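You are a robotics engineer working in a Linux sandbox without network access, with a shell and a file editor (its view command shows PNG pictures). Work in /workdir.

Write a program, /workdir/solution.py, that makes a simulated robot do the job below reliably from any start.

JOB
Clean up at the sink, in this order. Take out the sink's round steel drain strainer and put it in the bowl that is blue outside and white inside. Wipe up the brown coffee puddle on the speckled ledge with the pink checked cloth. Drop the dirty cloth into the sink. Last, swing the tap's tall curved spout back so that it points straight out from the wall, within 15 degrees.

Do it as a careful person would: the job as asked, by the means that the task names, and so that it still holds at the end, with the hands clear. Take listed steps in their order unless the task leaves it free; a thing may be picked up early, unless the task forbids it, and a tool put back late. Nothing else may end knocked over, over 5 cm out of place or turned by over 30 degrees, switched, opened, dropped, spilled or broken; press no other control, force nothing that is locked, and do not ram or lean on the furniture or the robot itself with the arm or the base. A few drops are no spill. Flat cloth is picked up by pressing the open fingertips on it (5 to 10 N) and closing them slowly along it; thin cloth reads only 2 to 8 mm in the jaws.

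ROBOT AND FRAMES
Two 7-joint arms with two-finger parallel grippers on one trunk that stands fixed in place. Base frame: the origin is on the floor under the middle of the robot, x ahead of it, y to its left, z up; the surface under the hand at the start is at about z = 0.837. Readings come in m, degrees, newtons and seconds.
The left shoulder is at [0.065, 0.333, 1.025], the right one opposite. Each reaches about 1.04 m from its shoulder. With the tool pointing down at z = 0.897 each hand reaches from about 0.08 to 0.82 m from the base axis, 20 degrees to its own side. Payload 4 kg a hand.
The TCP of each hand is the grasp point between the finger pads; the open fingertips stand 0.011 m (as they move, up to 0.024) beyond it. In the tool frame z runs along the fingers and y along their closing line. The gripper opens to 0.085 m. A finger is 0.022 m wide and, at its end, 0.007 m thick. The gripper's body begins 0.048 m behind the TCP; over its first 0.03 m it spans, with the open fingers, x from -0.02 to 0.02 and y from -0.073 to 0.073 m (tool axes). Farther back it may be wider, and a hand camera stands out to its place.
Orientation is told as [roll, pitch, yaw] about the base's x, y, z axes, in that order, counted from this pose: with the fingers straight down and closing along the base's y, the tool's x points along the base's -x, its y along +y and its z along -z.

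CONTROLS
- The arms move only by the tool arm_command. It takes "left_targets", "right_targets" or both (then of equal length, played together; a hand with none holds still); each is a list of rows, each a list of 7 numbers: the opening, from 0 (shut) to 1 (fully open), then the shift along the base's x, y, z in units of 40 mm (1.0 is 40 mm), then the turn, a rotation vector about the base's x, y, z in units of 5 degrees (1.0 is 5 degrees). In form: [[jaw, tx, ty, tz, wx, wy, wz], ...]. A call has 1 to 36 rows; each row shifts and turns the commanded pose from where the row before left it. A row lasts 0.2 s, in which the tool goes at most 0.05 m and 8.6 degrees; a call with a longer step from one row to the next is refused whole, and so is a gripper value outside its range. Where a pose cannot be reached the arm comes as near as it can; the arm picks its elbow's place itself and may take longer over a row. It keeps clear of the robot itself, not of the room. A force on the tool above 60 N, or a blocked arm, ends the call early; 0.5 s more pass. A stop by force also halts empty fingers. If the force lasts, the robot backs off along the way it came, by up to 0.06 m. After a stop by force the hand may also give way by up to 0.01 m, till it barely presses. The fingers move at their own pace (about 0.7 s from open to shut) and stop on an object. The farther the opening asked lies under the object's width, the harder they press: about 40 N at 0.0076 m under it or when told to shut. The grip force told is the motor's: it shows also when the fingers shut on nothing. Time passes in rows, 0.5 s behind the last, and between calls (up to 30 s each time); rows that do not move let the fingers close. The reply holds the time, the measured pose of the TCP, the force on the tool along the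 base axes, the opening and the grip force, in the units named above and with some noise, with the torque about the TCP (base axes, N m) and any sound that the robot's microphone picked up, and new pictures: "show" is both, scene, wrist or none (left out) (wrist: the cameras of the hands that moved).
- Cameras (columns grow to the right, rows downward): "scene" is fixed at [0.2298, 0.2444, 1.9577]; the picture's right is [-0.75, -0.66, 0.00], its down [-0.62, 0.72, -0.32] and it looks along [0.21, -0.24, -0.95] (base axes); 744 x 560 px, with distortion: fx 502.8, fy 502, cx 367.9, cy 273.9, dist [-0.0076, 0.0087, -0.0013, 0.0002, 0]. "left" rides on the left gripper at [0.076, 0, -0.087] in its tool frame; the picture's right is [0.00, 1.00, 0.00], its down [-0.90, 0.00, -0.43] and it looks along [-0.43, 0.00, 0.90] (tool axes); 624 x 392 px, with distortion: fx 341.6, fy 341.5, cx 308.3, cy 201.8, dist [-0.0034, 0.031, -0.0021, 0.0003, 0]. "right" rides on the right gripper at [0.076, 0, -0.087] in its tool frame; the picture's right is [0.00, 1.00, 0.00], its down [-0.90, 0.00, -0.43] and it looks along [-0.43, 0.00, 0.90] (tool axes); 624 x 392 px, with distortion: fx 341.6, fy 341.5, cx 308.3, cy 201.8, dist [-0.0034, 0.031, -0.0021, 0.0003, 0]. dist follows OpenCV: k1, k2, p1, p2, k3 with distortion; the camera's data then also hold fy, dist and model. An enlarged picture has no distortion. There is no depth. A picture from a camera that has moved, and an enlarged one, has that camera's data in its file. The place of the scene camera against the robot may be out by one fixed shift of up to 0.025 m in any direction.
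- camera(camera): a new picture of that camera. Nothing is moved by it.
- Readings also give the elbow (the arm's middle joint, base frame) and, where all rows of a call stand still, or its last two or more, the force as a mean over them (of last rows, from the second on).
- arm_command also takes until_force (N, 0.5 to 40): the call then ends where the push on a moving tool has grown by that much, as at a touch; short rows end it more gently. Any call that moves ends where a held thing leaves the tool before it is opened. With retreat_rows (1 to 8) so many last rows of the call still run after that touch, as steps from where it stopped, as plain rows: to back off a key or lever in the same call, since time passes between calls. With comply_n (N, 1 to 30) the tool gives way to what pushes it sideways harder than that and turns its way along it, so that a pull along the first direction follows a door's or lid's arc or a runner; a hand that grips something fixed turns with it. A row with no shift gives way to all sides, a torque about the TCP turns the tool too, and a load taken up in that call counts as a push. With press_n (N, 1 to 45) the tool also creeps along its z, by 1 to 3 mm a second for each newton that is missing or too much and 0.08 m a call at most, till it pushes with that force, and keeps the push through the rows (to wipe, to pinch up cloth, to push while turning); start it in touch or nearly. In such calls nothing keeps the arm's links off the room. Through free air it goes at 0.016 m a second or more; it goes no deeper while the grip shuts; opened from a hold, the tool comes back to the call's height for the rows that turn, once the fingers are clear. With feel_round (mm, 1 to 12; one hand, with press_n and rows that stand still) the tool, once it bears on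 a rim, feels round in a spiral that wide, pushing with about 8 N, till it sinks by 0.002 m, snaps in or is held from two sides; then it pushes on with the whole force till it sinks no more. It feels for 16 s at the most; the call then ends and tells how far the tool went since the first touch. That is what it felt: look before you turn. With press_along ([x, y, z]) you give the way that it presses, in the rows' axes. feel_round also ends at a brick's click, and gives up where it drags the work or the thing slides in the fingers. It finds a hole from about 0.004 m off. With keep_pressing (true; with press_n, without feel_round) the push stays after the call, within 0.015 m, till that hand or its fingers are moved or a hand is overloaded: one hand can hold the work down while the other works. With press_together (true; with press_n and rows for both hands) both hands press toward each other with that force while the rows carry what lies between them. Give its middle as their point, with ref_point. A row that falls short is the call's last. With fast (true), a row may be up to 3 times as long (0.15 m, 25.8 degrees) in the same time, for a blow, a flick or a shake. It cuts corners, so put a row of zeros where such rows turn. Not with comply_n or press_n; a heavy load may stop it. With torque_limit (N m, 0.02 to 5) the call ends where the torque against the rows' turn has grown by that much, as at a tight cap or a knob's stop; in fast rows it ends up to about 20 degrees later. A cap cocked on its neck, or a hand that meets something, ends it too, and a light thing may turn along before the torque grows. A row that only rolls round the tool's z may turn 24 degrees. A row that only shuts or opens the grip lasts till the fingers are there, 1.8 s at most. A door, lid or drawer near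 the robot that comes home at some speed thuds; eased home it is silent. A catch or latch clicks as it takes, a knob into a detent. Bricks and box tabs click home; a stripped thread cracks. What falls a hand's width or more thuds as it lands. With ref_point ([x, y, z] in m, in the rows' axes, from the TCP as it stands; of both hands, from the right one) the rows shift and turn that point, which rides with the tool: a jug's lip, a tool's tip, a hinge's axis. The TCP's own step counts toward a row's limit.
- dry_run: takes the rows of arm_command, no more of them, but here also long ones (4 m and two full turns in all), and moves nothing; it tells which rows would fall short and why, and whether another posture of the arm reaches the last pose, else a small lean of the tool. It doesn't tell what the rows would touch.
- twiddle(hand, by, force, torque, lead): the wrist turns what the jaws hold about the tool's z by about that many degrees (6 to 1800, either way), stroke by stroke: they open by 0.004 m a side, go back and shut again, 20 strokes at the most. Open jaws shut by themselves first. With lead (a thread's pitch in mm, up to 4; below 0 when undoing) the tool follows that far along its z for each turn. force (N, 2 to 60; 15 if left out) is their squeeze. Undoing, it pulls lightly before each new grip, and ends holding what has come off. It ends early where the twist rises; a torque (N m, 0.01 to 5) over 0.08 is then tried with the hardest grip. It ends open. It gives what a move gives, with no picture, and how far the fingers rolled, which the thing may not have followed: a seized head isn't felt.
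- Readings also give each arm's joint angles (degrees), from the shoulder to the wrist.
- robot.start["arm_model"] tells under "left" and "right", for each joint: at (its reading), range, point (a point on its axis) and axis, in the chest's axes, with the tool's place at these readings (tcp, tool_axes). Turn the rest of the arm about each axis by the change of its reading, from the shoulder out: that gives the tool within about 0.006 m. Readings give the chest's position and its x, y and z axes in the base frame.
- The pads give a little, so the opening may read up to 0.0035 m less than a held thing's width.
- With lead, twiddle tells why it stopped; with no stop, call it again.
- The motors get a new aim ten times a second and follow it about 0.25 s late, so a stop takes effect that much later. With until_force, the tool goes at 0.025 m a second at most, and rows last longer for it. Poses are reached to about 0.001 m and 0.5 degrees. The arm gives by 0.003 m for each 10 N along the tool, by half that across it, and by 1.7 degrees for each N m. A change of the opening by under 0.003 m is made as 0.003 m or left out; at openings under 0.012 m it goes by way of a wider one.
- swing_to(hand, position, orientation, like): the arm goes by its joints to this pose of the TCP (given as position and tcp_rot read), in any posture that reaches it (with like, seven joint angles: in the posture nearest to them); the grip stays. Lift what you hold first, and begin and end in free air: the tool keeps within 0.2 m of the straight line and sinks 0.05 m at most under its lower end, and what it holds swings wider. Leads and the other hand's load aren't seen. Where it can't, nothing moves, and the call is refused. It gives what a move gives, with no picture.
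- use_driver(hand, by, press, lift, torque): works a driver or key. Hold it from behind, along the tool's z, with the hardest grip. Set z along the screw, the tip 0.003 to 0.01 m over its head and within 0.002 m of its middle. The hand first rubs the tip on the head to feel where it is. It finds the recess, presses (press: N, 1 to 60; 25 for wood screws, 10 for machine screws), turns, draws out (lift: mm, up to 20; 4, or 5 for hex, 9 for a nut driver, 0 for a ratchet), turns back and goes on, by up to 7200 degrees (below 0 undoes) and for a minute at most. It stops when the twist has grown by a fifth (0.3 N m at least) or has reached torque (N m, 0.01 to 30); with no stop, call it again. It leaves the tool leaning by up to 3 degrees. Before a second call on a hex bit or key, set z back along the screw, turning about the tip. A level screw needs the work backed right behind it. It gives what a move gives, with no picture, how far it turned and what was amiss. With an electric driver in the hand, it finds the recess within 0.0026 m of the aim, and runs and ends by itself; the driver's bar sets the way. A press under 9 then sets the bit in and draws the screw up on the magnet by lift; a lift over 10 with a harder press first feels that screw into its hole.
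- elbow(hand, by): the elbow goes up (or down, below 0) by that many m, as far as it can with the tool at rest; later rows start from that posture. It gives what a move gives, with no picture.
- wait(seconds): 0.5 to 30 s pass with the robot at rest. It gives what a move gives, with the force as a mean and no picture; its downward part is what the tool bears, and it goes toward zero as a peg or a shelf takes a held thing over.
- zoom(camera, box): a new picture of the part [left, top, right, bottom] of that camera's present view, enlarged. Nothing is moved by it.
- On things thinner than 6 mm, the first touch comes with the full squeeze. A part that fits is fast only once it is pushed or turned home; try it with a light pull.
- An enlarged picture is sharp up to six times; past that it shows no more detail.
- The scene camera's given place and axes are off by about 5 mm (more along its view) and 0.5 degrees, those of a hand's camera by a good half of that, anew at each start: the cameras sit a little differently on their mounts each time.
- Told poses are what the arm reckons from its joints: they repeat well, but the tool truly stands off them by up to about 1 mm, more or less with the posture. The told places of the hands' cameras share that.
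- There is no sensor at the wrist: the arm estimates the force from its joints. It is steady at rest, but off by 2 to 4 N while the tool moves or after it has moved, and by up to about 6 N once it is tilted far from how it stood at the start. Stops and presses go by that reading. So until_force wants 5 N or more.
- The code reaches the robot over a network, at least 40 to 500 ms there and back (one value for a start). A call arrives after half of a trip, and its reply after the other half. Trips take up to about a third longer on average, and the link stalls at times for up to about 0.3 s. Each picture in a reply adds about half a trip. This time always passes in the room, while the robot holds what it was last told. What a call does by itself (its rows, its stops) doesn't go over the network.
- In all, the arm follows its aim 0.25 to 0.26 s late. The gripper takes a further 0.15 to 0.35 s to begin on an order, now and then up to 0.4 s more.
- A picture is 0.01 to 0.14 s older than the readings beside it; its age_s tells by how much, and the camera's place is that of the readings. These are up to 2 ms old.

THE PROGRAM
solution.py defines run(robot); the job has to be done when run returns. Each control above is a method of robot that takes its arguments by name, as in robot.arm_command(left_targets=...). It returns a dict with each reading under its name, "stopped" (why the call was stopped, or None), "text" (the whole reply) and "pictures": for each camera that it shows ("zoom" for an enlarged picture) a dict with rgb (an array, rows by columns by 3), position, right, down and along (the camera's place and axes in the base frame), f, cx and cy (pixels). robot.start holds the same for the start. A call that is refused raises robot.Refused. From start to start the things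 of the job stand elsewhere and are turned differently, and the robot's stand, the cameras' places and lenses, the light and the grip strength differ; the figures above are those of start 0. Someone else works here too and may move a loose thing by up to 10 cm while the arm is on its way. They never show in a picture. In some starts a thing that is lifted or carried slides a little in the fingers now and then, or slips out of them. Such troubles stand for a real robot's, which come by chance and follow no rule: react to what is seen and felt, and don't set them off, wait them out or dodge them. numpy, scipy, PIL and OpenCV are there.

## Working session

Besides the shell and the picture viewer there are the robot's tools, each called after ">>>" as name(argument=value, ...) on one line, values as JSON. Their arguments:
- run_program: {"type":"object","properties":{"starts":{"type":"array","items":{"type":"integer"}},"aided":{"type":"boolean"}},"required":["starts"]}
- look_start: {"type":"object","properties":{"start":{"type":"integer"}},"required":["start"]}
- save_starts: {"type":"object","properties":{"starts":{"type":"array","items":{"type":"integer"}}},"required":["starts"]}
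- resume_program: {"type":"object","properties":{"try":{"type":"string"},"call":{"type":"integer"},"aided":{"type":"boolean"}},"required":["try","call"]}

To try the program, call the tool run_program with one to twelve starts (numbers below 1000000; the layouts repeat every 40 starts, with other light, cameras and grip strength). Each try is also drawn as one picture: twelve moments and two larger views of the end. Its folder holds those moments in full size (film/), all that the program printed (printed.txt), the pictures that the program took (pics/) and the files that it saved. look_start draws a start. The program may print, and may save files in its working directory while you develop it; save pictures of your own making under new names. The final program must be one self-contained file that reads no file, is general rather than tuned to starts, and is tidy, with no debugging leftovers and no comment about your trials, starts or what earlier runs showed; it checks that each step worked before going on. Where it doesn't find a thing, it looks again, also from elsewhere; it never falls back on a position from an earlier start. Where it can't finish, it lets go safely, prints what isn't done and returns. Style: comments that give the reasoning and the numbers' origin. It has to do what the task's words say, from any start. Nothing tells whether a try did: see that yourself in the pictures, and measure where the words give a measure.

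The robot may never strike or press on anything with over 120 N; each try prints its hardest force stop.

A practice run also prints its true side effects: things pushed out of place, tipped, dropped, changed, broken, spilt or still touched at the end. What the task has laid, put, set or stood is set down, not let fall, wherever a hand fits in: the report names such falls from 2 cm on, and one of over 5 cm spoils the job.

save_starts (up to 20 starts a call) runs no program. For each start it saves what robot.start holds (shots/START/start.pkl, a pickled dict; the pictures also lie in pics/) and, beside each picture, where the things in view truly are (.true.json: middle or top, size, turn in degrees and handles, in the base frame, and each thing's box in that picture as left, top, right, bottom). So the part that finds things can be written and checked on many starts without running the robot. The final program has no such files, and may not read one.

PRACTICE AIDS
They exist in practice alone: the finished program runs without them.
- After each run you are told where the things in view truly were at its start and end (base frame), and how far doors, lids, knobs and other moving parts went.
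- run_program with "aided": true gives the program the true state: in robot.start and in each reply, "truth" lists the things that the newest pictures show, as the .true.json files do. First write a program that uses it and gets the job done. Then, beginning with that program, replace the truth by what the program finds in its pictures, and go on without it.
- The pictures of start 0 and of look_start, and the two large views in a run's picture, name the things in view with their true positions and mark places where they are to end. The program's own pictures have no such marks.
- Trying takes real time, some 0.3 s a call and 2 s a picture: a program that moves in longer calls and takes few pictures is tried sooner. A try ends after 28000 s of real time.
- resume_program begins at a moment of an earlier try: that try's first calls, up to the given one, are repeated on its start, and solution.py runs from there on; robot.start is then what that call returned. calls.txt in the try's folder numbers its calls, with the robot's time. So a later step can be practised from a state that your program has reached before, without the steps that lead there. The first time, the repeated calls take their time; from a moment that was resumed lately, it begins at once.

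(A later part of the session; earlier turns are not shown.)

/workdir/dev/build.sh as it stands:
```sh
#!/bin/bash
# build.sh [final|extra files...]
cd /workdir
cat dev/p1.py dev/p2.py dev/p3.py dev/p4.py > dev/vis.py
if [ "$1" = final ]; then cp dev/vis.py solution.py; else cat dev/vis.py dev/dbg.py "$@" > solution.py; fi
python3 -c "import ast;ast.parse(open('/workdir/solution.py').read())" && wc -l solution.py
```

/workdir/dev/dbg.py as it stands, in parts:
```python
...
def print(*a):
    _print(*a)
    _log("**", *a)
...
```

```bash
cd /workdir && cat dev/dbg.py dev/drop_probe.py dev/only_strainer.py dev/t15.py dev/geo.py dev/m.py dev/t20.py; ls runs/014_start48 runs/014_start48/pics | head -80
```

```text
# ===== development logger (not part of the final program) =====
import time as _time
_logfile = open("log.txt", "w", buffering=1)
_print = print
def _log(*a):
    _print(*a, file=_logfile)
def print(*a):
    _print(*a)
    _log("**", *a)
np.set_printoptions(precision=4, suppress=True, linewidth=220)
_call = Rig.call
_n = [0]
def _logged(self, control, **a):
    t = _time.time()
    r = _call(self, control, **a)
    _n[0] += 1
    d = self.told
    h = "right" if "right_targets" in a or a.get("hand") == "right" else "left"
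    if control in ("camera", "zoom"):
        _log(f"  #{_n[0]} {control} {a} t={d['clock']}")
    else:
        opts = {k: v for k, v in a.items() if "targets" not in k}
        _log(f"  #{_n[0]} {control} {h} n={len(a.get(h + '_targets', []))} {opts} t={d['clock']} p={d[h + '_position']} r={d[h + '_tcp_rot']} "
              f"q={np.round(d[h + '_joint angles']).astype(int)} F={d[h + '_force']} gap={d[h + '_finger_gap']} gf={d[h + '_gripper_force']} real={_time.time() - t:.0f} {r.get('stopped') or ''}")
        for line in r.get("text", "").split("\n"):
            if any(w in line.lower() for w in ("sound", "thud", "heard", "short", "slip", "slid", "click")):
                _log("     text:", line[:300])
    if r.get("truth") and control != "zoom":
        _log("       truth:", [(t["name"].split()[-1], t.get("centre"), t.get("tilt"), t.get("yaw")) for t in r["truth"] if t["name"] in ("sink strainer", "cereal bowl", "checked cloth")])
    return r
Rig.call = _logged
def _short(x):
    if isinstance(x, np.ndarray) and x.ndim == 2 and len(x) > 4:
        return f"<{len(x)} pts {x.min(0)}..{x.max(0)}>"
    if isinstance(x, (list, tuple)):
        return "(" + ", ".join(_short(v) for v in x) + ")"
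    if isinstance(x, float):
        return f"{x:.3f}"
    return str(x)
def _trace(owner, name):
    f = owner[name] if isinstance(owner, dict) else getattr(owner, name)
    def g(*a, **k):
        t = _time.process_time()
        r = f(*a, **k)
        _log(f"     {name} -> {_short(r)} [{_time.process_time() - t:.1f}s]")
        return r
    if isinstance(owner, dict):
        owner[name] = g
    else:
        setattr(owner, name, g)
for _f in "find_drains find_bowls blueness find_cloth find_puddle find_hole_patterns fit_hole_pattern find_on_edge fit_spout".split():
    if _f in globals():
        _trace(globals(), _f)
for _f in "pinch_pose inspect_ledge".split():
    if hasattr(Job, _f):
        _trace(Job, _f)


# ===== dev only: drop the strainer on purpose, several times a try, and record how it lands =====
import os as _os, random as _random
_rng = _random.Random()
_drops = [0]
_play = Rig.play
def _truth(rig):
    r = rig.robot.camera(camera="scene"); t = [x for x in r.get("truth", []) if x["name"] == "sink strainer"]
    r = rig.robot.camera(camera="left"); t += [x for x in r.get("truth", []) if x["name"] == "sink strainer"]
    return [(x.get("centre"), x.get("tilt")) for x in t[:1]]
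def _sab(self, rows, hand="left", **o):
    held = hand == "left" and self.jaws["left"] == 0 and 0.005 < self.gap()
    if held and _drops[0] < MAX_DROPS and len(rows) >= 5 and not o:
        here = self.place()
        if len(rows) > 12:
            k = _rng.randrange(3, min(12, len(rows) - 3))
            part = [list(r) for r in rows[:k + 3]]
            for r in part[k:]:
                r[0] = min(1.0, (self.gap() + 0.012) / 0.085)
            _play(self, part, hand)
            _play(self, self.still(3), hand)
            _drops[0] += 1
            print("DROP", _drops[0], "from", here.round(3), "row", k, "of", len(rows), "hand", self.place().round(3), "->", _truth(self))
            return "the held thing left the tool"
    return _play(self, rows, hand, **o)
Rig.play = _sab
MAX_DROPS = 2
ATTEMPTS = 7
for _f in ("clear_puddle", "drop_cloth", "straighten_spout"):
    setattr(Job, _f, lambda self: None)
# bowl scores (true / false) over all hand pictures of runs 011/012, with the robot's masks rebuilt from the log
import sys,glob,re,ast,numpy as np,pickle,json
sys.path.insert(0,'dev')
from geo import *; import vis
from vis import *
class R: start={}
def states(d):
    L=open(d+'/log.txt').read().split('\n'); st={}; out=[]; truth={}
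    for i,l in enumerate(L):
        m=re.search(r'#\d+ \w+ (left|right) n=.* p=(\[.*?\]) r=(\[.*?\]) q=\[(.*?)\].* gap=([\d.-]+)',l)
        if m:
            h=m[1]; st[h+'_position']=ast.literal_eval(m[2]); st[h+'_tcp_rot']=ast.literal_eval(m[3]); st[h+'_joint angles']=[float(x) for x in m[4].split()]; st[h+'_finger_gap']=float(m[5])
        if 'truth:' in l:
            truth.update({x[0]:x for x in ast.literal_eval(l.split('truth:')[1].strip())})
            if out and out[-1][3]==i-1: out[-1][2].update(truth)
        m=re.search(r"#\d+ (camera|zoom) \{'camera': '(\w+)'",l)
        if m: out.append(((m[1],m[2]),dict(st),dict(truth),i))
    pics=sorted(p for p in glob.glob(d+'/pics/*.png') if '/000_' not in p)
    return [(k,s,t,p) for (k,s,t,_),p in zip(out,pics)]
def rig_for(d,s):
    n=int(d.split('start')[1])%40
    R.start=pickle.load(open(f'shots/{n}/start.pkl','rb')); r=Rig(R); r.told.update(s); return r
if __name__=='__main__':
  T=[];F=[]
  for d in sorted(glob.glob('runs/012_start*')):
    for (kind,cam),s,t,p in states(d):
        if kind!='camera' or cam=='scene' or 'bowl' not in t: continue
        r=rig_for(d,s); v=r.mask_robot(View(loadpic(p)),cam)
        if v.axes[2][2]>-.6: continue
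        if cam=='left' and abs(r.gap()-.011)<.002:
            load=r.place(); v.hide_hull(np.vstack([circle(load, RIM_RADIUS + 0.005), circle(load - RIM_HEIGHT * UP, FLOOR_RADIUS)]))
        b=np.array(t['bowl'][1]); b[2]=.905
        vis_=v.sample(v.free,circle(b,.074)).mean()
        got=False
        for sc,pl in find_bowls(v):
            if apart(pl,b)<.01: T.append((sc,blueness(v,pl),apart(pl,b),vis_,cam,p)); got=True
            else: F.append((sc,blueness(v,pl),apart(pl,b),vis_,cam,p))
        if not got and vis_>.3: print('miss',round(vis_,2),p)
  for cam in('left','right'):
    a=np.array([x[:4] for x in T if x[4]==cam]); print(cam,len(a),'true min',a.min(0).round(3),'max',a.max(0).round(3))
  for x in sorted(T,key=lambda x:x[0])[:8]+sorted(T,key=lambda x:x[1])[:8]: print('T',np.round(x[:4],3),x[5])
  for x in sorted(F,key=lambda x:-x[0])[:8]+sorted(F,key=lambda x:-x[1])[:6]: print('F',np.round(x[:4],3),x[5])
import pickle,json,cv2,numpy as np
def load(s): 
    d=pickle.load(open(f'/workdir/shots/{s}/start.pkl','rb'))
    th={}
    for c in ['scene','left','right']:
        for t in json.load(open(f'/workdir/shots/{s}/pics/000_{c}.true.json'))['things']:
            th.setdefault(t['name'],t)
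    return d,th
def loadpic(p):
    c=json.load(open(p.replace('.png','.json')))
    for k in('position','right','down','along','dist'):
        if k in c: c[k]=np.array(c[k])
    c['rgb']=cv2.imread(p)[...,::-1].copy()
    return c
def proj(c,P):
    d=np.asarray(P,float)-c['position']
    z=d@c['along']; x=d@c['right']/z; y=d@c['down']/z
    if 'dist' in c:
        k1,k2,p1,p2,k3=c['dist']; r=x*x+y*y; g=1+k1*r+k2*r*r+k3*r**3
        x,y=x*g+2*p1*x*y+p2*(r+2*x*x), y*g+p1*(r+2*y*y)+2*p2*x*y
    return np.stack([c['cx']+c['f']*x,c['cy']+c.get('fy',c['f'])*y],-1)
def ray(c,uv):
    K=np.array([[c['f'],0,c['cx']],[0,c.get('fy',c['f']),c['cy']],[0,0,1.]])
    n=cv2.undistortPoints(np.array(uv,float).reshape(-1,1,2),K,np.array(c.get('dist',np.zeros(5)),float)).reshape(-1,2)
    d=n[:,:1]*c['right']+n[:,1:]*c['down']+c['along']
    return d/np.linalg.norm(d,axis=1,keepdims=True)
def onz(c,uv,z):
    d=ray(c,uv); return c['position']+d*((z-c['position'][2])/d[:,2:])
def tri(obs):
    A=np.zeros((3,3));b=np.zeros(3)
    for p,d in obs:
        M=np.eye(3)-np.outer(d,d);A+=M;b+=M@p
    x=np.linalg.solve(A,b)
    return x,[round(float(np.linalg.norm(np.cross(x-p,d))),4) for p,d in obs]
def ortho(c,x0,x1,y0,y1,z,res):
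    xs=np.arange(x1,x0,-res); ys=np.arange(y1,y0,-res)
    P=np.stack(np.broadcast_arrays(xs[:,None],ys[None,:],z),-1)
    uv=proj(c,P).astype(np.float32)
    return cv2.remap(c['rgb'],uv[...,0],uv[...,1],cv2.INTER_LINEAR)
import sys,cv2,numpy as np
# usage: m.py cols width files...
cols=int(sys.argv[1]); W=int(sys.argv[2]); fs=sys.argv[3:]
ims=[]
for f in fs:
    im=cv2.imread(f); h,w=im.shape[:2]; im=cv2.resize(im,(W,int(h*W/w)),interpolation=cv2.INTER_AREA if W<w else cv2.INTER_CUBIC)
    cv2.putText(im,'/'.join(f.split('/')[-3:]).replace('/pics','').replace('.png',''),(4,14),0,.45,(0,255,255),1); ims.append(im)
rows=[]
for i in range(0,len(ims),cols):
    r=ims[i:i+cols]; H=max(x.shape[0] for x in r)
    r=[np.pad(x,((0,H-x.shape[0]),(0,0),(0,0))) for x in r]+[np.zeros((H,W,3),np.uint8)]*(cols-len(r))
    rows.append(np.hstack(r))
cv2.imwrite('/workdir/dev/a.jpg',np.vstack(rows),[1,90])
import sys,time; sys.path.insert(0,'dev')
from t15 import *
np.set_printoptions(suppress=True,precision=3)
for p,dr in [('40/pics/062_left',(.793,.251)),('41/pics/025_left',(.793,.301)),('47/pics/041_left',(.793,.201)),('42/pics/040_left',(.843,.301)),('44/pics/025_left',(.793,.201)),('46/pics/026_left',(.793,.251)),('45/pics/025_left',(.793,.201)),('40/pics/044_left',(.793,.251)),('41/pics/009_left',(.793,.301)),('43/pics/026_left',(.793,.201))]:
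    v=View(loadpic(f'runs/013_start{p}.png')); d=find_drains(v,around(dr,.08)); t=time.time()
    print(p,d[:1],find_on_edge(v,at(dr,DRAIN_Z)),find_hole_patterns(v,around(v.origin,.25)),round(time.time()-t,1))
runs/014_start48:
calls.txt
film
film.png
log.txt
pics
printed.txt
solution.py

runs/014_start48/pics:
000_left.json
000_left.png
000_right.json
000_right.png
000_scene.json
000_scene.png
002_scene.json
002_scene.png
005_left.json
005_left.png
007_left.json
007_left.png
009_left.json
009_left.png
011_zoom.json
011_zoom.png
013_left.json
013_left.png
014_zoom.json
014_zoom.png
021_scene.json
021_scene.png
024_scene.json
024_scene.png
025_left.json
025_left.png
027_left.json
027_left.png
028_zoom.json
028_zoom.png
029_zoom.json
029_zoom.png
030_zoom.json
030_zoom.png
032_left.json
032_left.png
033_zoom.json
033_zoom.png
035_zoom.json
035_zoom.png
036_zoom.json
036_zoom.png
038_left.json
038_left.png
041_left.json
041_left.png
042_zoom.json
042_zoom.png
043_zoom.json
043_zoom.png
044_zoom.json
044_zoom.png
046_left.json
046_left.png
049_left.json
049_left.png
051_left.json
051_left.png
054_left.json
054_left.png
057_left.json
057_left.png
058_zoom.json
058_zoom.png
059_zoom.json
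059_zoom.png
060_zoom.json
060_zoom.png
063_left.json
063_left.png
```

```bash
cd /workdir && cat runs/014_start48/log.txt | cut -c1-220 | head -120
```

```text
  #1 arm_command right n=15 {} t=3.8 p=[0.3, -0.6198, 1.2506] r=[-0.3, -0.2, -89.8] q=[-18  14  50  56 -11 114 152] F=[-0.7, 1.2, 1.1] gap=0.0851 gf=0.0 real=6 
       truth: [('strainer', [0.843, 0.251, 0.62], 0, -78.0), ('bowl', [0.51, -0.128, 0.871], 0, 55.0), ('cloth', [0.612, 0.163, 0.847], None, None)]
  #2 camera {'camera': 'scene'} t=3.8
       truth: [('strainer', [0.843, 0.251, 0.62], 0, -78.0), ('bowl', [0.51, -0.128, 0.871], 0, 55.0), ('cloth', [0.612, 0.163, 0.847], None, None)]
     find_drains -> ([0.852 0.27  0.638]) [0.1s]
  #3 swing_to left n=0 {'hand': 'left', 'position': [0.42, 0.22, 1.15], 'orientation': [0, 0, 180], 'like': [19, 9, 0, 78, 0, 93, -16]} t=13.5 p=[0.4204, 0.2199, 1.1501] r=[-0.2, 0.1, -179.9] q=[ 20   8   3  78   0  93 -
       truth: [('strainer', [0.843, 0.251, 0.62], 0, -78.0), ('bowl', [0.51, -0.128, 0.871], 0, 55.0), ('cloth', [0.612, 0.163, 0.847], None, None)]
  #4 camera {'camera': 'left'} t=13.5
       truth: [('strainer', [0.843, 0.251, 0.62], 0, -78.0), ('bowl', [0.51, -0.128, 0.871], 0, 55.0), ('cloth', [0.612, 0.163, 0.847], None, None)]
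     find_puddle -> <1589 pts [0.38  0.194 0.837]..[0.466 0.3   0.837]> [0.1s]
  #5 arm_command left n=10 {} t=16.6 p=[0.7425, 0.2787, 1.0874] r=[0.4, 24.8, 175.6] q=[ 6 35  4 56 -4 65  2] F=[0.6, -1.0, -0.8] gap=0.0238 gf=0.0 real=4 
       truth: [('strainer', [0.843, 0.251, 0.62], 0, -78.0), ('bowl', [0.51, -0.128, 0.871], 0, 55.0), ('cloth', [0.612, 0.163, 0.847], None, None)]
  #6 camera {'camera': 'left'} t=16.6
       truth: [('strainer', [0.843, 0.251, 0.62], 0, -78.0), ('bowl', [0.51, -0.128, 0.871], 0, 55.0), ('cloth', [0.612, 0.163, 0.847], None, None)]
     find_drains -> ([0.8466 0.2536 0.638 ]) [0.2s]
** Done: find the sink
  #7 arm_command left n=4 {} t=18.5 p=[0.7363, 0.2638, 0.9745] r=[-0.1, 25.2, 174.4] q=[ 8 37  4 73 -3 45  2] F=[-0.7, 0.4, -2.0] gap=0.0238 gf=0.1 real=2 
       truth: [('strainer', [0.843, 0.251, 0.62], 0, -78.0), ('bowl', [0.51, -0.128, 0.871], 0, 55.0), ('cloth', [0.612, 0.163, 0.847], None, None)]
  #8 camera {'camera': 'left'} t=18.5
       truth: [('strainer', [0.843, 0.251, 0.62], 0, -78.0), ('bowl', [0.51, -0.128, 0.871], 0, 55.0), ('cloth', [0.612, 0.163, 0.847], None, None)]
     find_hole_patterns -> ([0.8438 0.2541 0.603 ], [0.8374 0.2549 0.643 ]) [0.7s]
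  #9 zoom {'camera': 'left', 'box': [259, 95, 358, 195]} t=18.5
     find_hole_patterns -> ([0.8434 0.2537 0.603 ], [0.837  0.2545 0.643 ]) [0.1s]
     fit_hole_pattern -> (1.015, [0.842  0.254  0.6138]) [0.0s]
     fit_hole_pattern -> (1.021, [0.8419 0.254  0.6139]) [0.0s]
  #10 arm_command left n=10 {} t=22.6 p=[0.8281, 0.256, 0.7137] r=[-0.4, 16.0, 174.3] q=[ 7 73  4 42 -4 48  2] F=[0.8, -0.8, -0.7] gap=0.0238 gf=0.1 real=4 
       truth: [('strainer', [0.843, 0.251, 0.62], 0, -78.0), ('bowl', [0.51, -0.128, 0.871], 0, 55.0), ('cloth', [0.612, 0.163, 0.847], None, None)]
  #11 camera {'camera': 'left'} t=22.6
       truth: [('strainer', [0.843, 0.251, 0.62], 0, -78.0), ('bowl', [0.51, -0.128, 0.871], 0, 55.0), ('cloth', [0.612, 0.163, 0.847], None, None)]
  #12 zoom {'camera': 'left', 'box': [195, 81, 427, 310]} t=22.6
     find_hole_patterns -> ([0.8431 0.2536 0.603 ], [0.8351 0.2552 0.603 ]) [0.1s]
     fit_hole_pattern -> (0.985, [0.8445 0.2537 0.6105]) [0.0s]
     fit_hole_pattern -> (0.333, [0.8359 0.2553 0.6061]) [0.0s]
  #13 arm_command left n=2 {} t=24.3 p=[0.8392, 0.2545, 0.6789] r=[0.1, 15.8, 174.5] q=[ 6 79  4 36 -4 50  2] F=[-0.7, -1.0, -2.4] gap=0.0238 gf=0.0 real=2 
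       truth: [('strainer', [0.843, 0.251, 0.62], 0, -78.0), ('bowl', [0.51, -0.128, 0.871], 0, 55.0), ('cloth', [0.612, 0.163, 0.847], None, None)]
  #14 arm_command left n=9 {'until_force': 8.0} t=26.7 p=[0.841, 0.254, 0.6339] r=[0.1, 15.9, 174.4] q=[ 6 84  4 33 -5 48  2] F=[-0.6, -0.6, 0.2] gap=0.0238 gf=0.0 real=4 
       truth: [('strainer', [0.843, 0.251, 0.62], 0, -78.0), ('bowl', [0.51, -0.128, 0.871], 0, 55.0), ('cloth', [0.612, 0.163, 0.847], None, None)]
  #15 arm_command left n=2 {} t=28.4 p=[0.841, 0.2536, 0.6341] r=[0.1, 16.0, 174.4] q=[ 6 84  4 33 -5 48  2] F=[-0.1, -1.5, 0.1] gap=0.0109 gf=27.7 real=3 
       truth: [('strainer', [0.843, 0.253, 0.62], 0, -77.0), ('bowl', [0.51, -0.128, 0.871], 0, 55.0), ('cloth', [0.612, 0.163, 0.847], None, None)]
  #16 arm_command left n=7 {} t=30.4 p=[0.841, 0.2544, 0.6991] r=[0.1, 15.9, 174.4] q=[ 6 77  4 36 -4 51  2] F=[0.9, 0.0, -1.0] gap=0.0109 gf=28.3 real=4 
       truth: [('strainer', [0.843, 0.254, 0.685], 0, -77.0), ('bowl', [0.51, -0.128, 0.871], 0, 55.0), ('cloth', [0.612, 0.163, 0.847], None, None)]
  #17 camera {'camera': 'scene'} t=30.4
       truth: [('strainer', [0.843, 0.254, 0.685], 0, -77.0), ('bowl', [0.51, -0.128, 0.871], 0, 55.0), ('cloth', [0.612, 0.163, 0.847], None, None)]
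     find_bowls -> ([ 0.508 -0.11   0.905]) [0.1s]
  #18 arm_command left n=8 {} t=33.1 p=[0.7674, 0.2532, 0.9406] r=[0.2, 19.4, 174.0] q=[ 7 46  3 59 -3 56  2] F=[1.1, 0.8, -0.3] gap=0.0224 gf=0.1 real=4 
     text: heard: thud
       truth: [('strainer', [0.931, 0.216, 0.691], 79, -116.0), ('bowl', [0.51, -0.128, 0.871], 0, 55.0), ('cloth', [0.612, 0.163, 0.847], None, None)]
  #19 arm_command left n=3 {} t=34.8 p=[0.7676, 0.2534, 0.941] r=[0.3, 19.4, 174.0] q=[ 7 46  3 59 -3 56  2] F=[1.2, 0.5, -0.6] gap=0.0 gf=22.5 real=4 
       truth: [('strainer', [0.944, 0.19, 0.662], 2, -78.0), ('bowl', [0.51, -0.128, 0.871], 0, 55.0), ('cloth', [0.612, 0.163, 0.847], None, None)]
** DROP 1 from [0.841 0.254 0.699] row 5 of 21 hand [0.768 0.253 0.941] -> [([0.944, 0.19, 0.662], 2)]
** Trying again: the held thing left the tool
  #20 arm_command left n=3 {} t=36.6 p=[0.7366, 0.2641, 0.9752] r=[0.1, 25.1, 174.4] q=[ 7 37  3 73 -3 45  2] F=[0.0, 0.2, -1.2] gap=0.0241 gf=0.1 real=3 
       truth: [('strainer', [0.944, 0.19, 0.662], 2, -78.0), ('bowl', [0.51, -0.128, 0.871], 0, 55.0), ('cloth', [0.612, 0.163, 0.847], None, None)]
  #21 camera {'camera': 'left'} t=36.6
       truth: [('strainer', [0.944, 0.19, 0.662], 2, -78.0), ('bowl', [0.51, -0.128, 0.871], 0, 55.0), ('cloth', [0.612, 0.163, 0.847], None, None)]
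     find_hole_patterns -> ([0.9471 0.1928 0.643 ], [0.9335 0.1984 0.677 ]) [0.7s]
  #22 zoom {'camera': 'left', 'box': [293, 0, 402, 110]} t=36.6
     find_hole_patterns -> ([0.9467 0.1932 0.643 ], [0.9331 0.198  0.677 ]) [0.1s]
     fit_hole_pattern -> (0.422, [0.9414 0.1953 0.6565]) [0.0s]
     fit_hole_pattern -> (0.403, [0.9411 0.1954 0.6574]) [0.0s]
  #23 zoom {'camera': 'left', 'box': [288, 0, 406, 114]} t=36.6
     find_hole_patterns -> ([0.9467 0.1932 0.643 ], [0.9331 0.198  0.677 ]) [0.1s]
     fit_hole_pattern -> (0.426, [0.9411 0.1954 0.6571]) [0.0s]
     fit_hole_pattern -> (0.410, [0.941  0.1954 0.6573]) [0.0s]
  #24 zoom {'camera': 'left', 'box': [254, 84, 361, 192]} t=36.6
     find_hole_patterns -> () [0.1s]
     find_on_edge -> None [0.2s]
  #25 arm_command left n=2 {} t=39.7 p=[0.7381, 0.2638, 0.9744] r=[0.0, 25.0, 174.4] q=[ 7 37  3 72 -3 45  2] F=[-0.9, -0.7, -0.4] gap=0.0241 gf=0.1 real=3 
       truth: [('strainer', [0.944, 0.19, 0.662], 2, -78.0), ('bowl', [0.51, -0.128, 0.871], 0, 55.0), ('cloth', [0.612, 0.163, 0.847], None, None)]
  #26 camera {'camera': 'left'} t=39.7
       truth: [('strainer', [0.944, 0.19, 0.662], 2, -78.0), ('bowl', [0.51, -0.128, 0.871], 0, 55.0), ('cloth', [0.612, 0.163, 0.847], None, None)]
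     find_hole_patterns -> ([0.9468 0.1936 0.643 ], [0.9332 0.1984 0.677 ]) [0.7s]
  #27 zoom {'camera': 'left', 'box': [292, 0, 401, 110]} t=39.7
     find_hole_patterns -> ([0.9464 0.1932 0.643 ], [0.9328 0.198  0.677 ]) [0.1s]
     fit_hole_pattern -> (0.431, [0.9415 0.1953 0.6556]) [0.0s]
     fit_hole_pattern -> (0.408, [0.9414 0.1953 0.6559]) [0.0s]
  #28 zoom {'camera': 'left', 'box': [288, 0, 406, 115]} t=39.7
     find_hole_patterns -> ([0.9464 0.1932 0.643 ], [0.9328 0.198  0.677 ]) [0.1s]
     fit_hole_pattern -> (0.426, [0.9411 0.1954 0.6565]) [0.0s]
     fit_hole_pattern -> (0.406, [0.9411 0.1954 0.6565]) [0.0s]
  #29 zoom {'camera': 'left', 'box': [254, 85, 361, 193]} t=39.7
     find_hole_patterns -> () [0.1s]
     find_on_edge -> None [0.2s]
  #30 arm_command left n=12 {} t=45.2 p=[0.3412, 0.2731, 1.0862] r=[-0.5, 25.2, 168.5] q=[  9 -22  -2 121   0  56   1] F=[-0.2, -1.3, -2.3] gap=0.0241 gf=0.0 real=7 
       truth: [('strainer', [0.944, 0.19, 0.662], 2, -78.0), ('bowl', [0.51, -0.128, 0.871], 0, 55.0), ('cloth', [0.612, 0.163, 0.847], None, None)]
  #31 camera {'camera': 'left'} t=45.2
       truth: [('strainer', [0.944, 0.19, 0.662], 2, -78.0), ('bowl', [0.51, -0.128, 0.871], 0, 55.0), ('cloth', [0.612, 0.163, 0.847], None, None)]
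     find_hole_patterns -> () [0.7s]
  #32 arm_command left n=12 {} t=49.2 p=[0.7381, 0.2646, 0.9751] r=[0.2, 24.9, 174.4] q=[ 7 37  3 72 -3 46  3] F=[0.1, -0.7, -0.8] gap=0.0241 gf=0.2 real=8 
       truth: [('strainer', [0.944, 0.19, 0.662], 2, -78.0), ('bowl', [0.51, -0.128, 0.871], 0, 55.0), ('cloth', [0.612, 0.163, 0.847], None, None)]
  #33 camera {'camera': 'left'} t=49.2
       truth: [('strainer', [0.944, 0.19, 0.662], 2, -78.0), ('bowl', [0.51, -0.128, 0.871], 0, 55.0), ('cloth', [0.612, 0.163, 0.847], None, None)]
     find_hole_patterns -> ([0.947  0.1936 0.643 ], [0.9334 0.1984 0.677 ]) [0.7s]
  #34 zoom {'camera': 'left', 'box': [292, 0, 401, 110]} t=49.2
     find_hole_patterns -> ([0.9466 0.1932 0.643 ], [0.933  0.1988 0.677 ]) [0.1s]
     fit_hole_pattern -> (0.425, [0.9414 0.1955 0.656 ]) [0.0s]
     fit_hole_pattern -> (0.404, [0.9408 0.1957 0.6575]) [0.0s]
  #35 zoom {'camera': 'left', 'box': [287, 0, 405, 114]} t=49.2
     find_hole_patterns -> ([0.9466 0.1932 0.643 ], [0.933  0.1988 0.677 ]) [0.1s]
     fit_hole_pattern -> (0.428, [0.9417 0.1954 0.6554]) [0.0s]
     fit_hole_pattern -> (0.410, [0.9417 0.1954 0.6555]) [0.0s]
  #36 zoom {'camera': 'left', 'box': [254, 84, 361, 192]} t=49.2
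     find_hole_patterns -> () [0.1s]
     find_on_edge -> None [0.2s]
  #37 arm_command left n=10 {} t=54.0 p=[0.5287, 0.0113, 1.0872] r=[0.0, 25.1, 146.0] q=[29 18 -7 83  3 54 -3] F=[-0.1, -1.2, -1.8] gap=0.0241 gf=0.0 real=6 
       truth: [('strainer', [0.944, 0.19, 0.662], 2, -78.0), ('bowl', [0.51, -0.128, 0.871], 0, 55.0), ('cloth', [0.612, 0.163, 0.847], None, None)]
  #38 camera {'camera': 'left'} t=54.0
       truth: [('strainer', [0.944, 0.19, 0.662], 2, -78.0), ('bowl', [0.51, -0.128, 0.871], 0, 55.0), ('cloth', [0.612, 0.163, 0.847], None, None)]
     find_hole_patterns -> () [0.7s]
  #39 arm_command left n=6 {} t=56.8 p=[0.3438, 0.0304, 1.0875] r=[-0.1, 24.7, 133.5] q=[ 32  -3 -14 107  -1  51   1] F=[0.7, 0.0, -0.3] gap=0.0241 gf=0.1 real=5 
       truth: [('strainer', [0.944, 0.19, 0.662], 2, -78.0), ('bowl', [0.51, -0.128, 0.871], 0, 55.0), ('cloth', [0.612, 0.163, 0.847], None, None)]
  #40 camera {'camera': 'left'} t=56.8
       truth: [('strainer', [0.944, 0.19, 0.662], 2, -78.0), ('bowl', [0.51, -0.128, 0.871], 0, 55.0), ('cloth', [0.612, 0.163, 0.847], None, None)]
     find_hole_patterns -> () [0.8s]
  #41 arm_command left n=9 {} t=60.4 p=[0.3694, -0.253, 1.0858] r=[0.1, 25.1, 117.9] q=[ 52  32 -20  62  14  62  -8] F=[-0.3, -0.5, -0.8] gap=0.0241 gf=0.1 real=6 
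       truth: [('strainer', [0.944, 0.19, 0.662], 2, -78.0), ('bowl', [0.51, -0.128, 0.871], 0, 55.0), ('cloth', [0.612, 0.163, 0.847], None, None)]
  #42 camera {'camera': 'left'} t=60.4
       truth: [('strainer', [0.944, 0.19, 0.662], 2, -78.0), ('bowl', [0.51, -0.128, 0.871], 0, 55.0), ('cloth', [0.612, 0.163, 0.847], None, None)]
     find_hole_patterns -> () [0.7s]
** Trying again: the strainer was not found
```

```bash
cd /workdir && for s in 50 51 53 55 49; do echo == $s; grep -n "DROP" runs/014_start$s/log.txt | cut -c1-200; done; python3 - <<'E'
import sys; sys.path.insert(0,'dev')
from t15 import *
for s in (50,51,53,55):
    d=f'runs/014_start{s}'
    L=open(d+'/log.txt').read().split('\n')
    last=max(i for i,l in enumerate(L) if 'DROP' in l)
    import re
    n=int(re.search(r'#(\d+)',[l for l in L[last:] if 'camera' in l][0])[1])
    print(s,n,sorted(glob.glob(d+'/pics/*.png'))[10:30])
E
```

```text
== 50
50:** DROP 1 from [0.792 0.253 0.7  ] row 8 of 23 hand [0.638 0.222 0.978] -> [([0.874, 0.278, 0.661], 2)]
== 51
50:** DROP 1 from [0.842 0.297 0.698] row 7 of 25 hand [0.736 0.27  0.977] -> [([0.867, 0.252, 0.66], 178)]
85:** DROP 2 from [0.871 0.248 0.739] row 9 of 24 hand [0.667 0.175 0.98 ] -> [([0.773, 0.2, 0.662], 2)]
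== 53
50:** DROP 1 from [0.791 0.302 0.7  ] row 7 of 26 hand [0.682 0.274 0.976] -> [([0.743, 0.315, 0.66], 2)]
85:** DROP 2 from [0.743 0.316 0.739] row 5 of 24 hand [0.683 0.274 0.976] -> [([0.8, 0.301, 0.646], 36)]
== 55
50:** DROP 1 from [0.792 0.25  0.698] row 8 of 22 hand [0.634 0.224 0.979] -> [([0.793, 0.251, 0.62], 0)]
85:** DROP 2 from [0.791 0.251 0.7  ] row 3 of 22 hand [0.739 0.252 0.872] -> [([0.904, 0.32, 0.679], 73)]
== 49
50:** DROP 1 from [0.79  0.254 0.698] row 6 of 21 hand [0.707 0.249 0.976] -> [([0.744, 0.25, 0.66], 2)]
85:** DROP 2 from [0.744 0.252 0.739] row 5 of 19 hand [0.68  0.221 0.976] -> [([0.787, 0.258, 0.647], 54)]
50 21 ['runs/014_start50/pics/021_scene.png', 'runs/014_start50/pics/025_scene.png', 'runs/014_start50/pics/026_left.png', 'runs/014_start50/pics/028_left.png', 'runs/014_start50/pics/029_zoom.png', 'runs/014_start50/pics/032_left.png', 'runs/014_start50/pics/033_zoom.png', 'runs/014_start50/pics/036_left.png', 'runs/014_start50/pics/038_left.png', 'runs/014_start50/pics/040_zoom.png', 'runs/014_start50/pics/042_left.png', 'runs/014_start50/pics/045_left.png', 'runs/014_start50/pics/048_left.png', 'runs/014_start50/pics/050_left.png', 'runs/014_start50/pics/053_left.png', 'runs/014_start50/pics/054_zoom.png', 'runs/014_start50/pics/057_left.png', 'runs/014_start50/pics/059_left.png', 'runs/014_start50/pics/061_zoom.png', 'runs/014_start50/pics/064_left.png']
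51 34 ['runs/014_start51/pics/021_scene.png', 'runs/014_start51/pics/025_scene.png', 'runs/014_start51/pics/026_left.png', 'runs/014_start51/pics/028_left.png', 'runs/014_start51/pics/029_zoom.png', 'runs/014_start51/pics/032_left.png', 'runs/014_start51/pics/033_zoom.png', 'runs/014_start51/pics/039_scene.png', 'runs/014_start51/pics/043_scene.png', 'runs/014_start51/pics/044_left.png', 'runs/014_start51/pics/046_left.png', 'runs/014_start51/pics/047_zoom.png', 'runs/014_start51/pics/050_left.png', 'runs/014_start51/pics/051_zoom.png', 'runs/014_start51/pics/054_left.png', 'runs/014_start51/pics/056_left.png', 'runs/014_start51/pics/057_zoom.png', 'runs/014_start51/pics/060_left.png', 'runs/014_start51/pics/063_left.png', 'runs/014_start51/pics/065_left.png']
53 34 ['runs/014_start53/pics/020_scene.png', 'runs/014_start53/pics/023_scene.png', 'runs/014_start53/pics/024_left.png', 'runs/014_start53/pics/026_left.png', 'runs/014_start53/pics/027_zoom.png', 'runs/014_start53/pics/030_left.png', 'runs/014_start53/pics/031_zoom.png', 'runs/014_start53/pics/037_scene.png', 'runs/014_start53/pics/040_scene.png', 'runs/014_start53/pics/041_left.png', 'runs/014_start53/pics/043_left.png', 'runs/014_start53/pics/044_zoom.png', 'runs/014_start53/pics/047_left.png', 'runs/014_start53/pics/048_zoom.png', 'runs/014_start53/pics/050_left.png', 'runs/014_start53/pics/051_zoom.png', 'runs/014_start53/pics/054_left.png', 'runs/014_start53/pics/055_zoom.png', 'runs/014_start53/pics/057_left.png', 'runs/014_start53/pics/058_zoom.png']
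55 34 ['runs/014_start55/pics/021_scene.png', 'runs/014_start55/pics/025_scene.png', 'runs/014_start55/pics/026_left.png', 'runs/014_start55/pics/028_left.png', 'runs/014_start55/pics/029_zoom.png', 'runs/014_start55/pics/032_left.png', 'runs/014_start55/pics/033_zoom.png', 'runs/014_start55/pics/039_scene.png', 'runs/014_start55/pics/042_scene.png', 'runs/014_start55/pics/043_left.png', 'runs/014_start55/pics/045_left.png', 'runs/014_start55/pics/046_zoom.png', 'runs/014_start55/pics/049_left.png', 'runs/014_start55/pics/050_zoom.png', 'runs/014_start55/pics/052_left.png', 'runs/014_start55/pics/055_left.png', 'runs/014_start55/pics/056_zoom.png', 'runs/014_start55/pics/058_left.png', 'runs/014_start55/pics/061_left.png', 'runs/014_start55/pics/063_left.png']
```

```bash
cd /workdir && python3 dev/m.py 3 624 runs/014_start48/pics/027_left.png runs/014_start50/pics/028_left.png runs/014_start51/pics/046_left.png runs/014_start48/pics/028_zoom.png runs/014_start53/pics/047_left.png runs/014_start55/pics/045_left.png
```

```text
(no output)
```

View /workdir/dev/a.jpg

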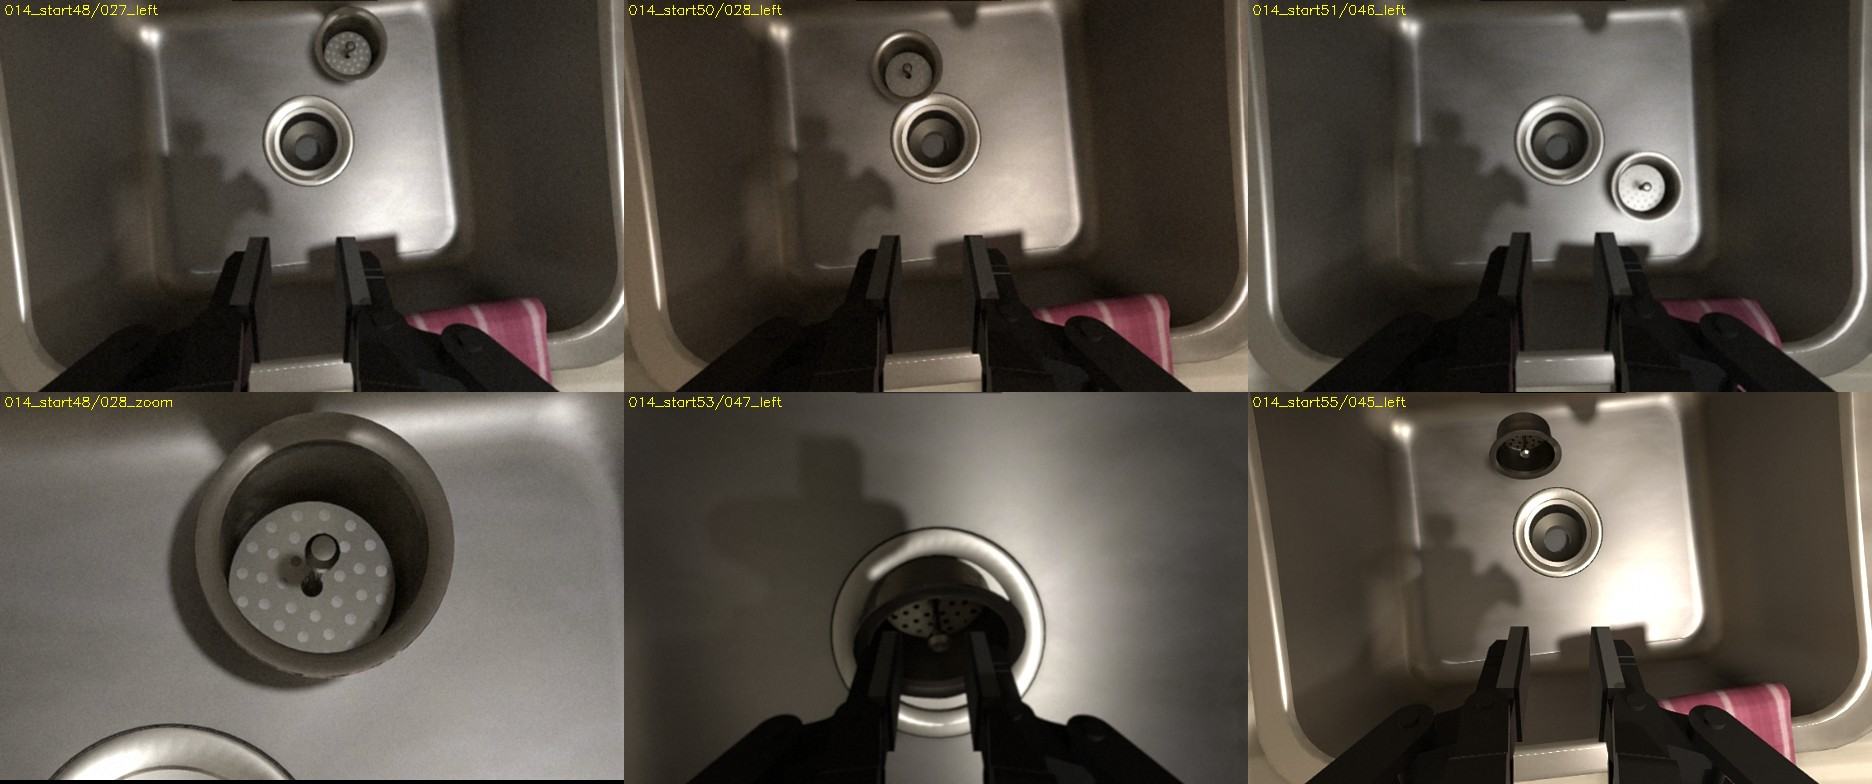

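```bash
cd /workdir && dev/build.sh && cat dev/summ2.py | head -40
```

```text
1118 solution.py
import json,pickle,sys,os
import numpy as np
for s in range(40):
    d=pickle.load(open(f'shots/{s}/start.pkl','rb'))
    th={}
    for c in ['scene','left','right']:
        for t in json.load(open(f'shots/{s}/pics/000_{c}.true.json'))['things']:
            th.setdefault(t['name'],t)
    g=lambda n,k: th[n][k] if n in th else None
    print(s,'str',g('sink strainer','centre'),'bowl',g('cereal bowl','centre'),'cloth',g('checked cloth','centre'),'tap',g('tap spout','now'),[n for n in th if n not in('sink strainer','cereal bowl','checked cloth','tap spout','sink')], np.round(d['pictures']['scene']['position'],2))
```

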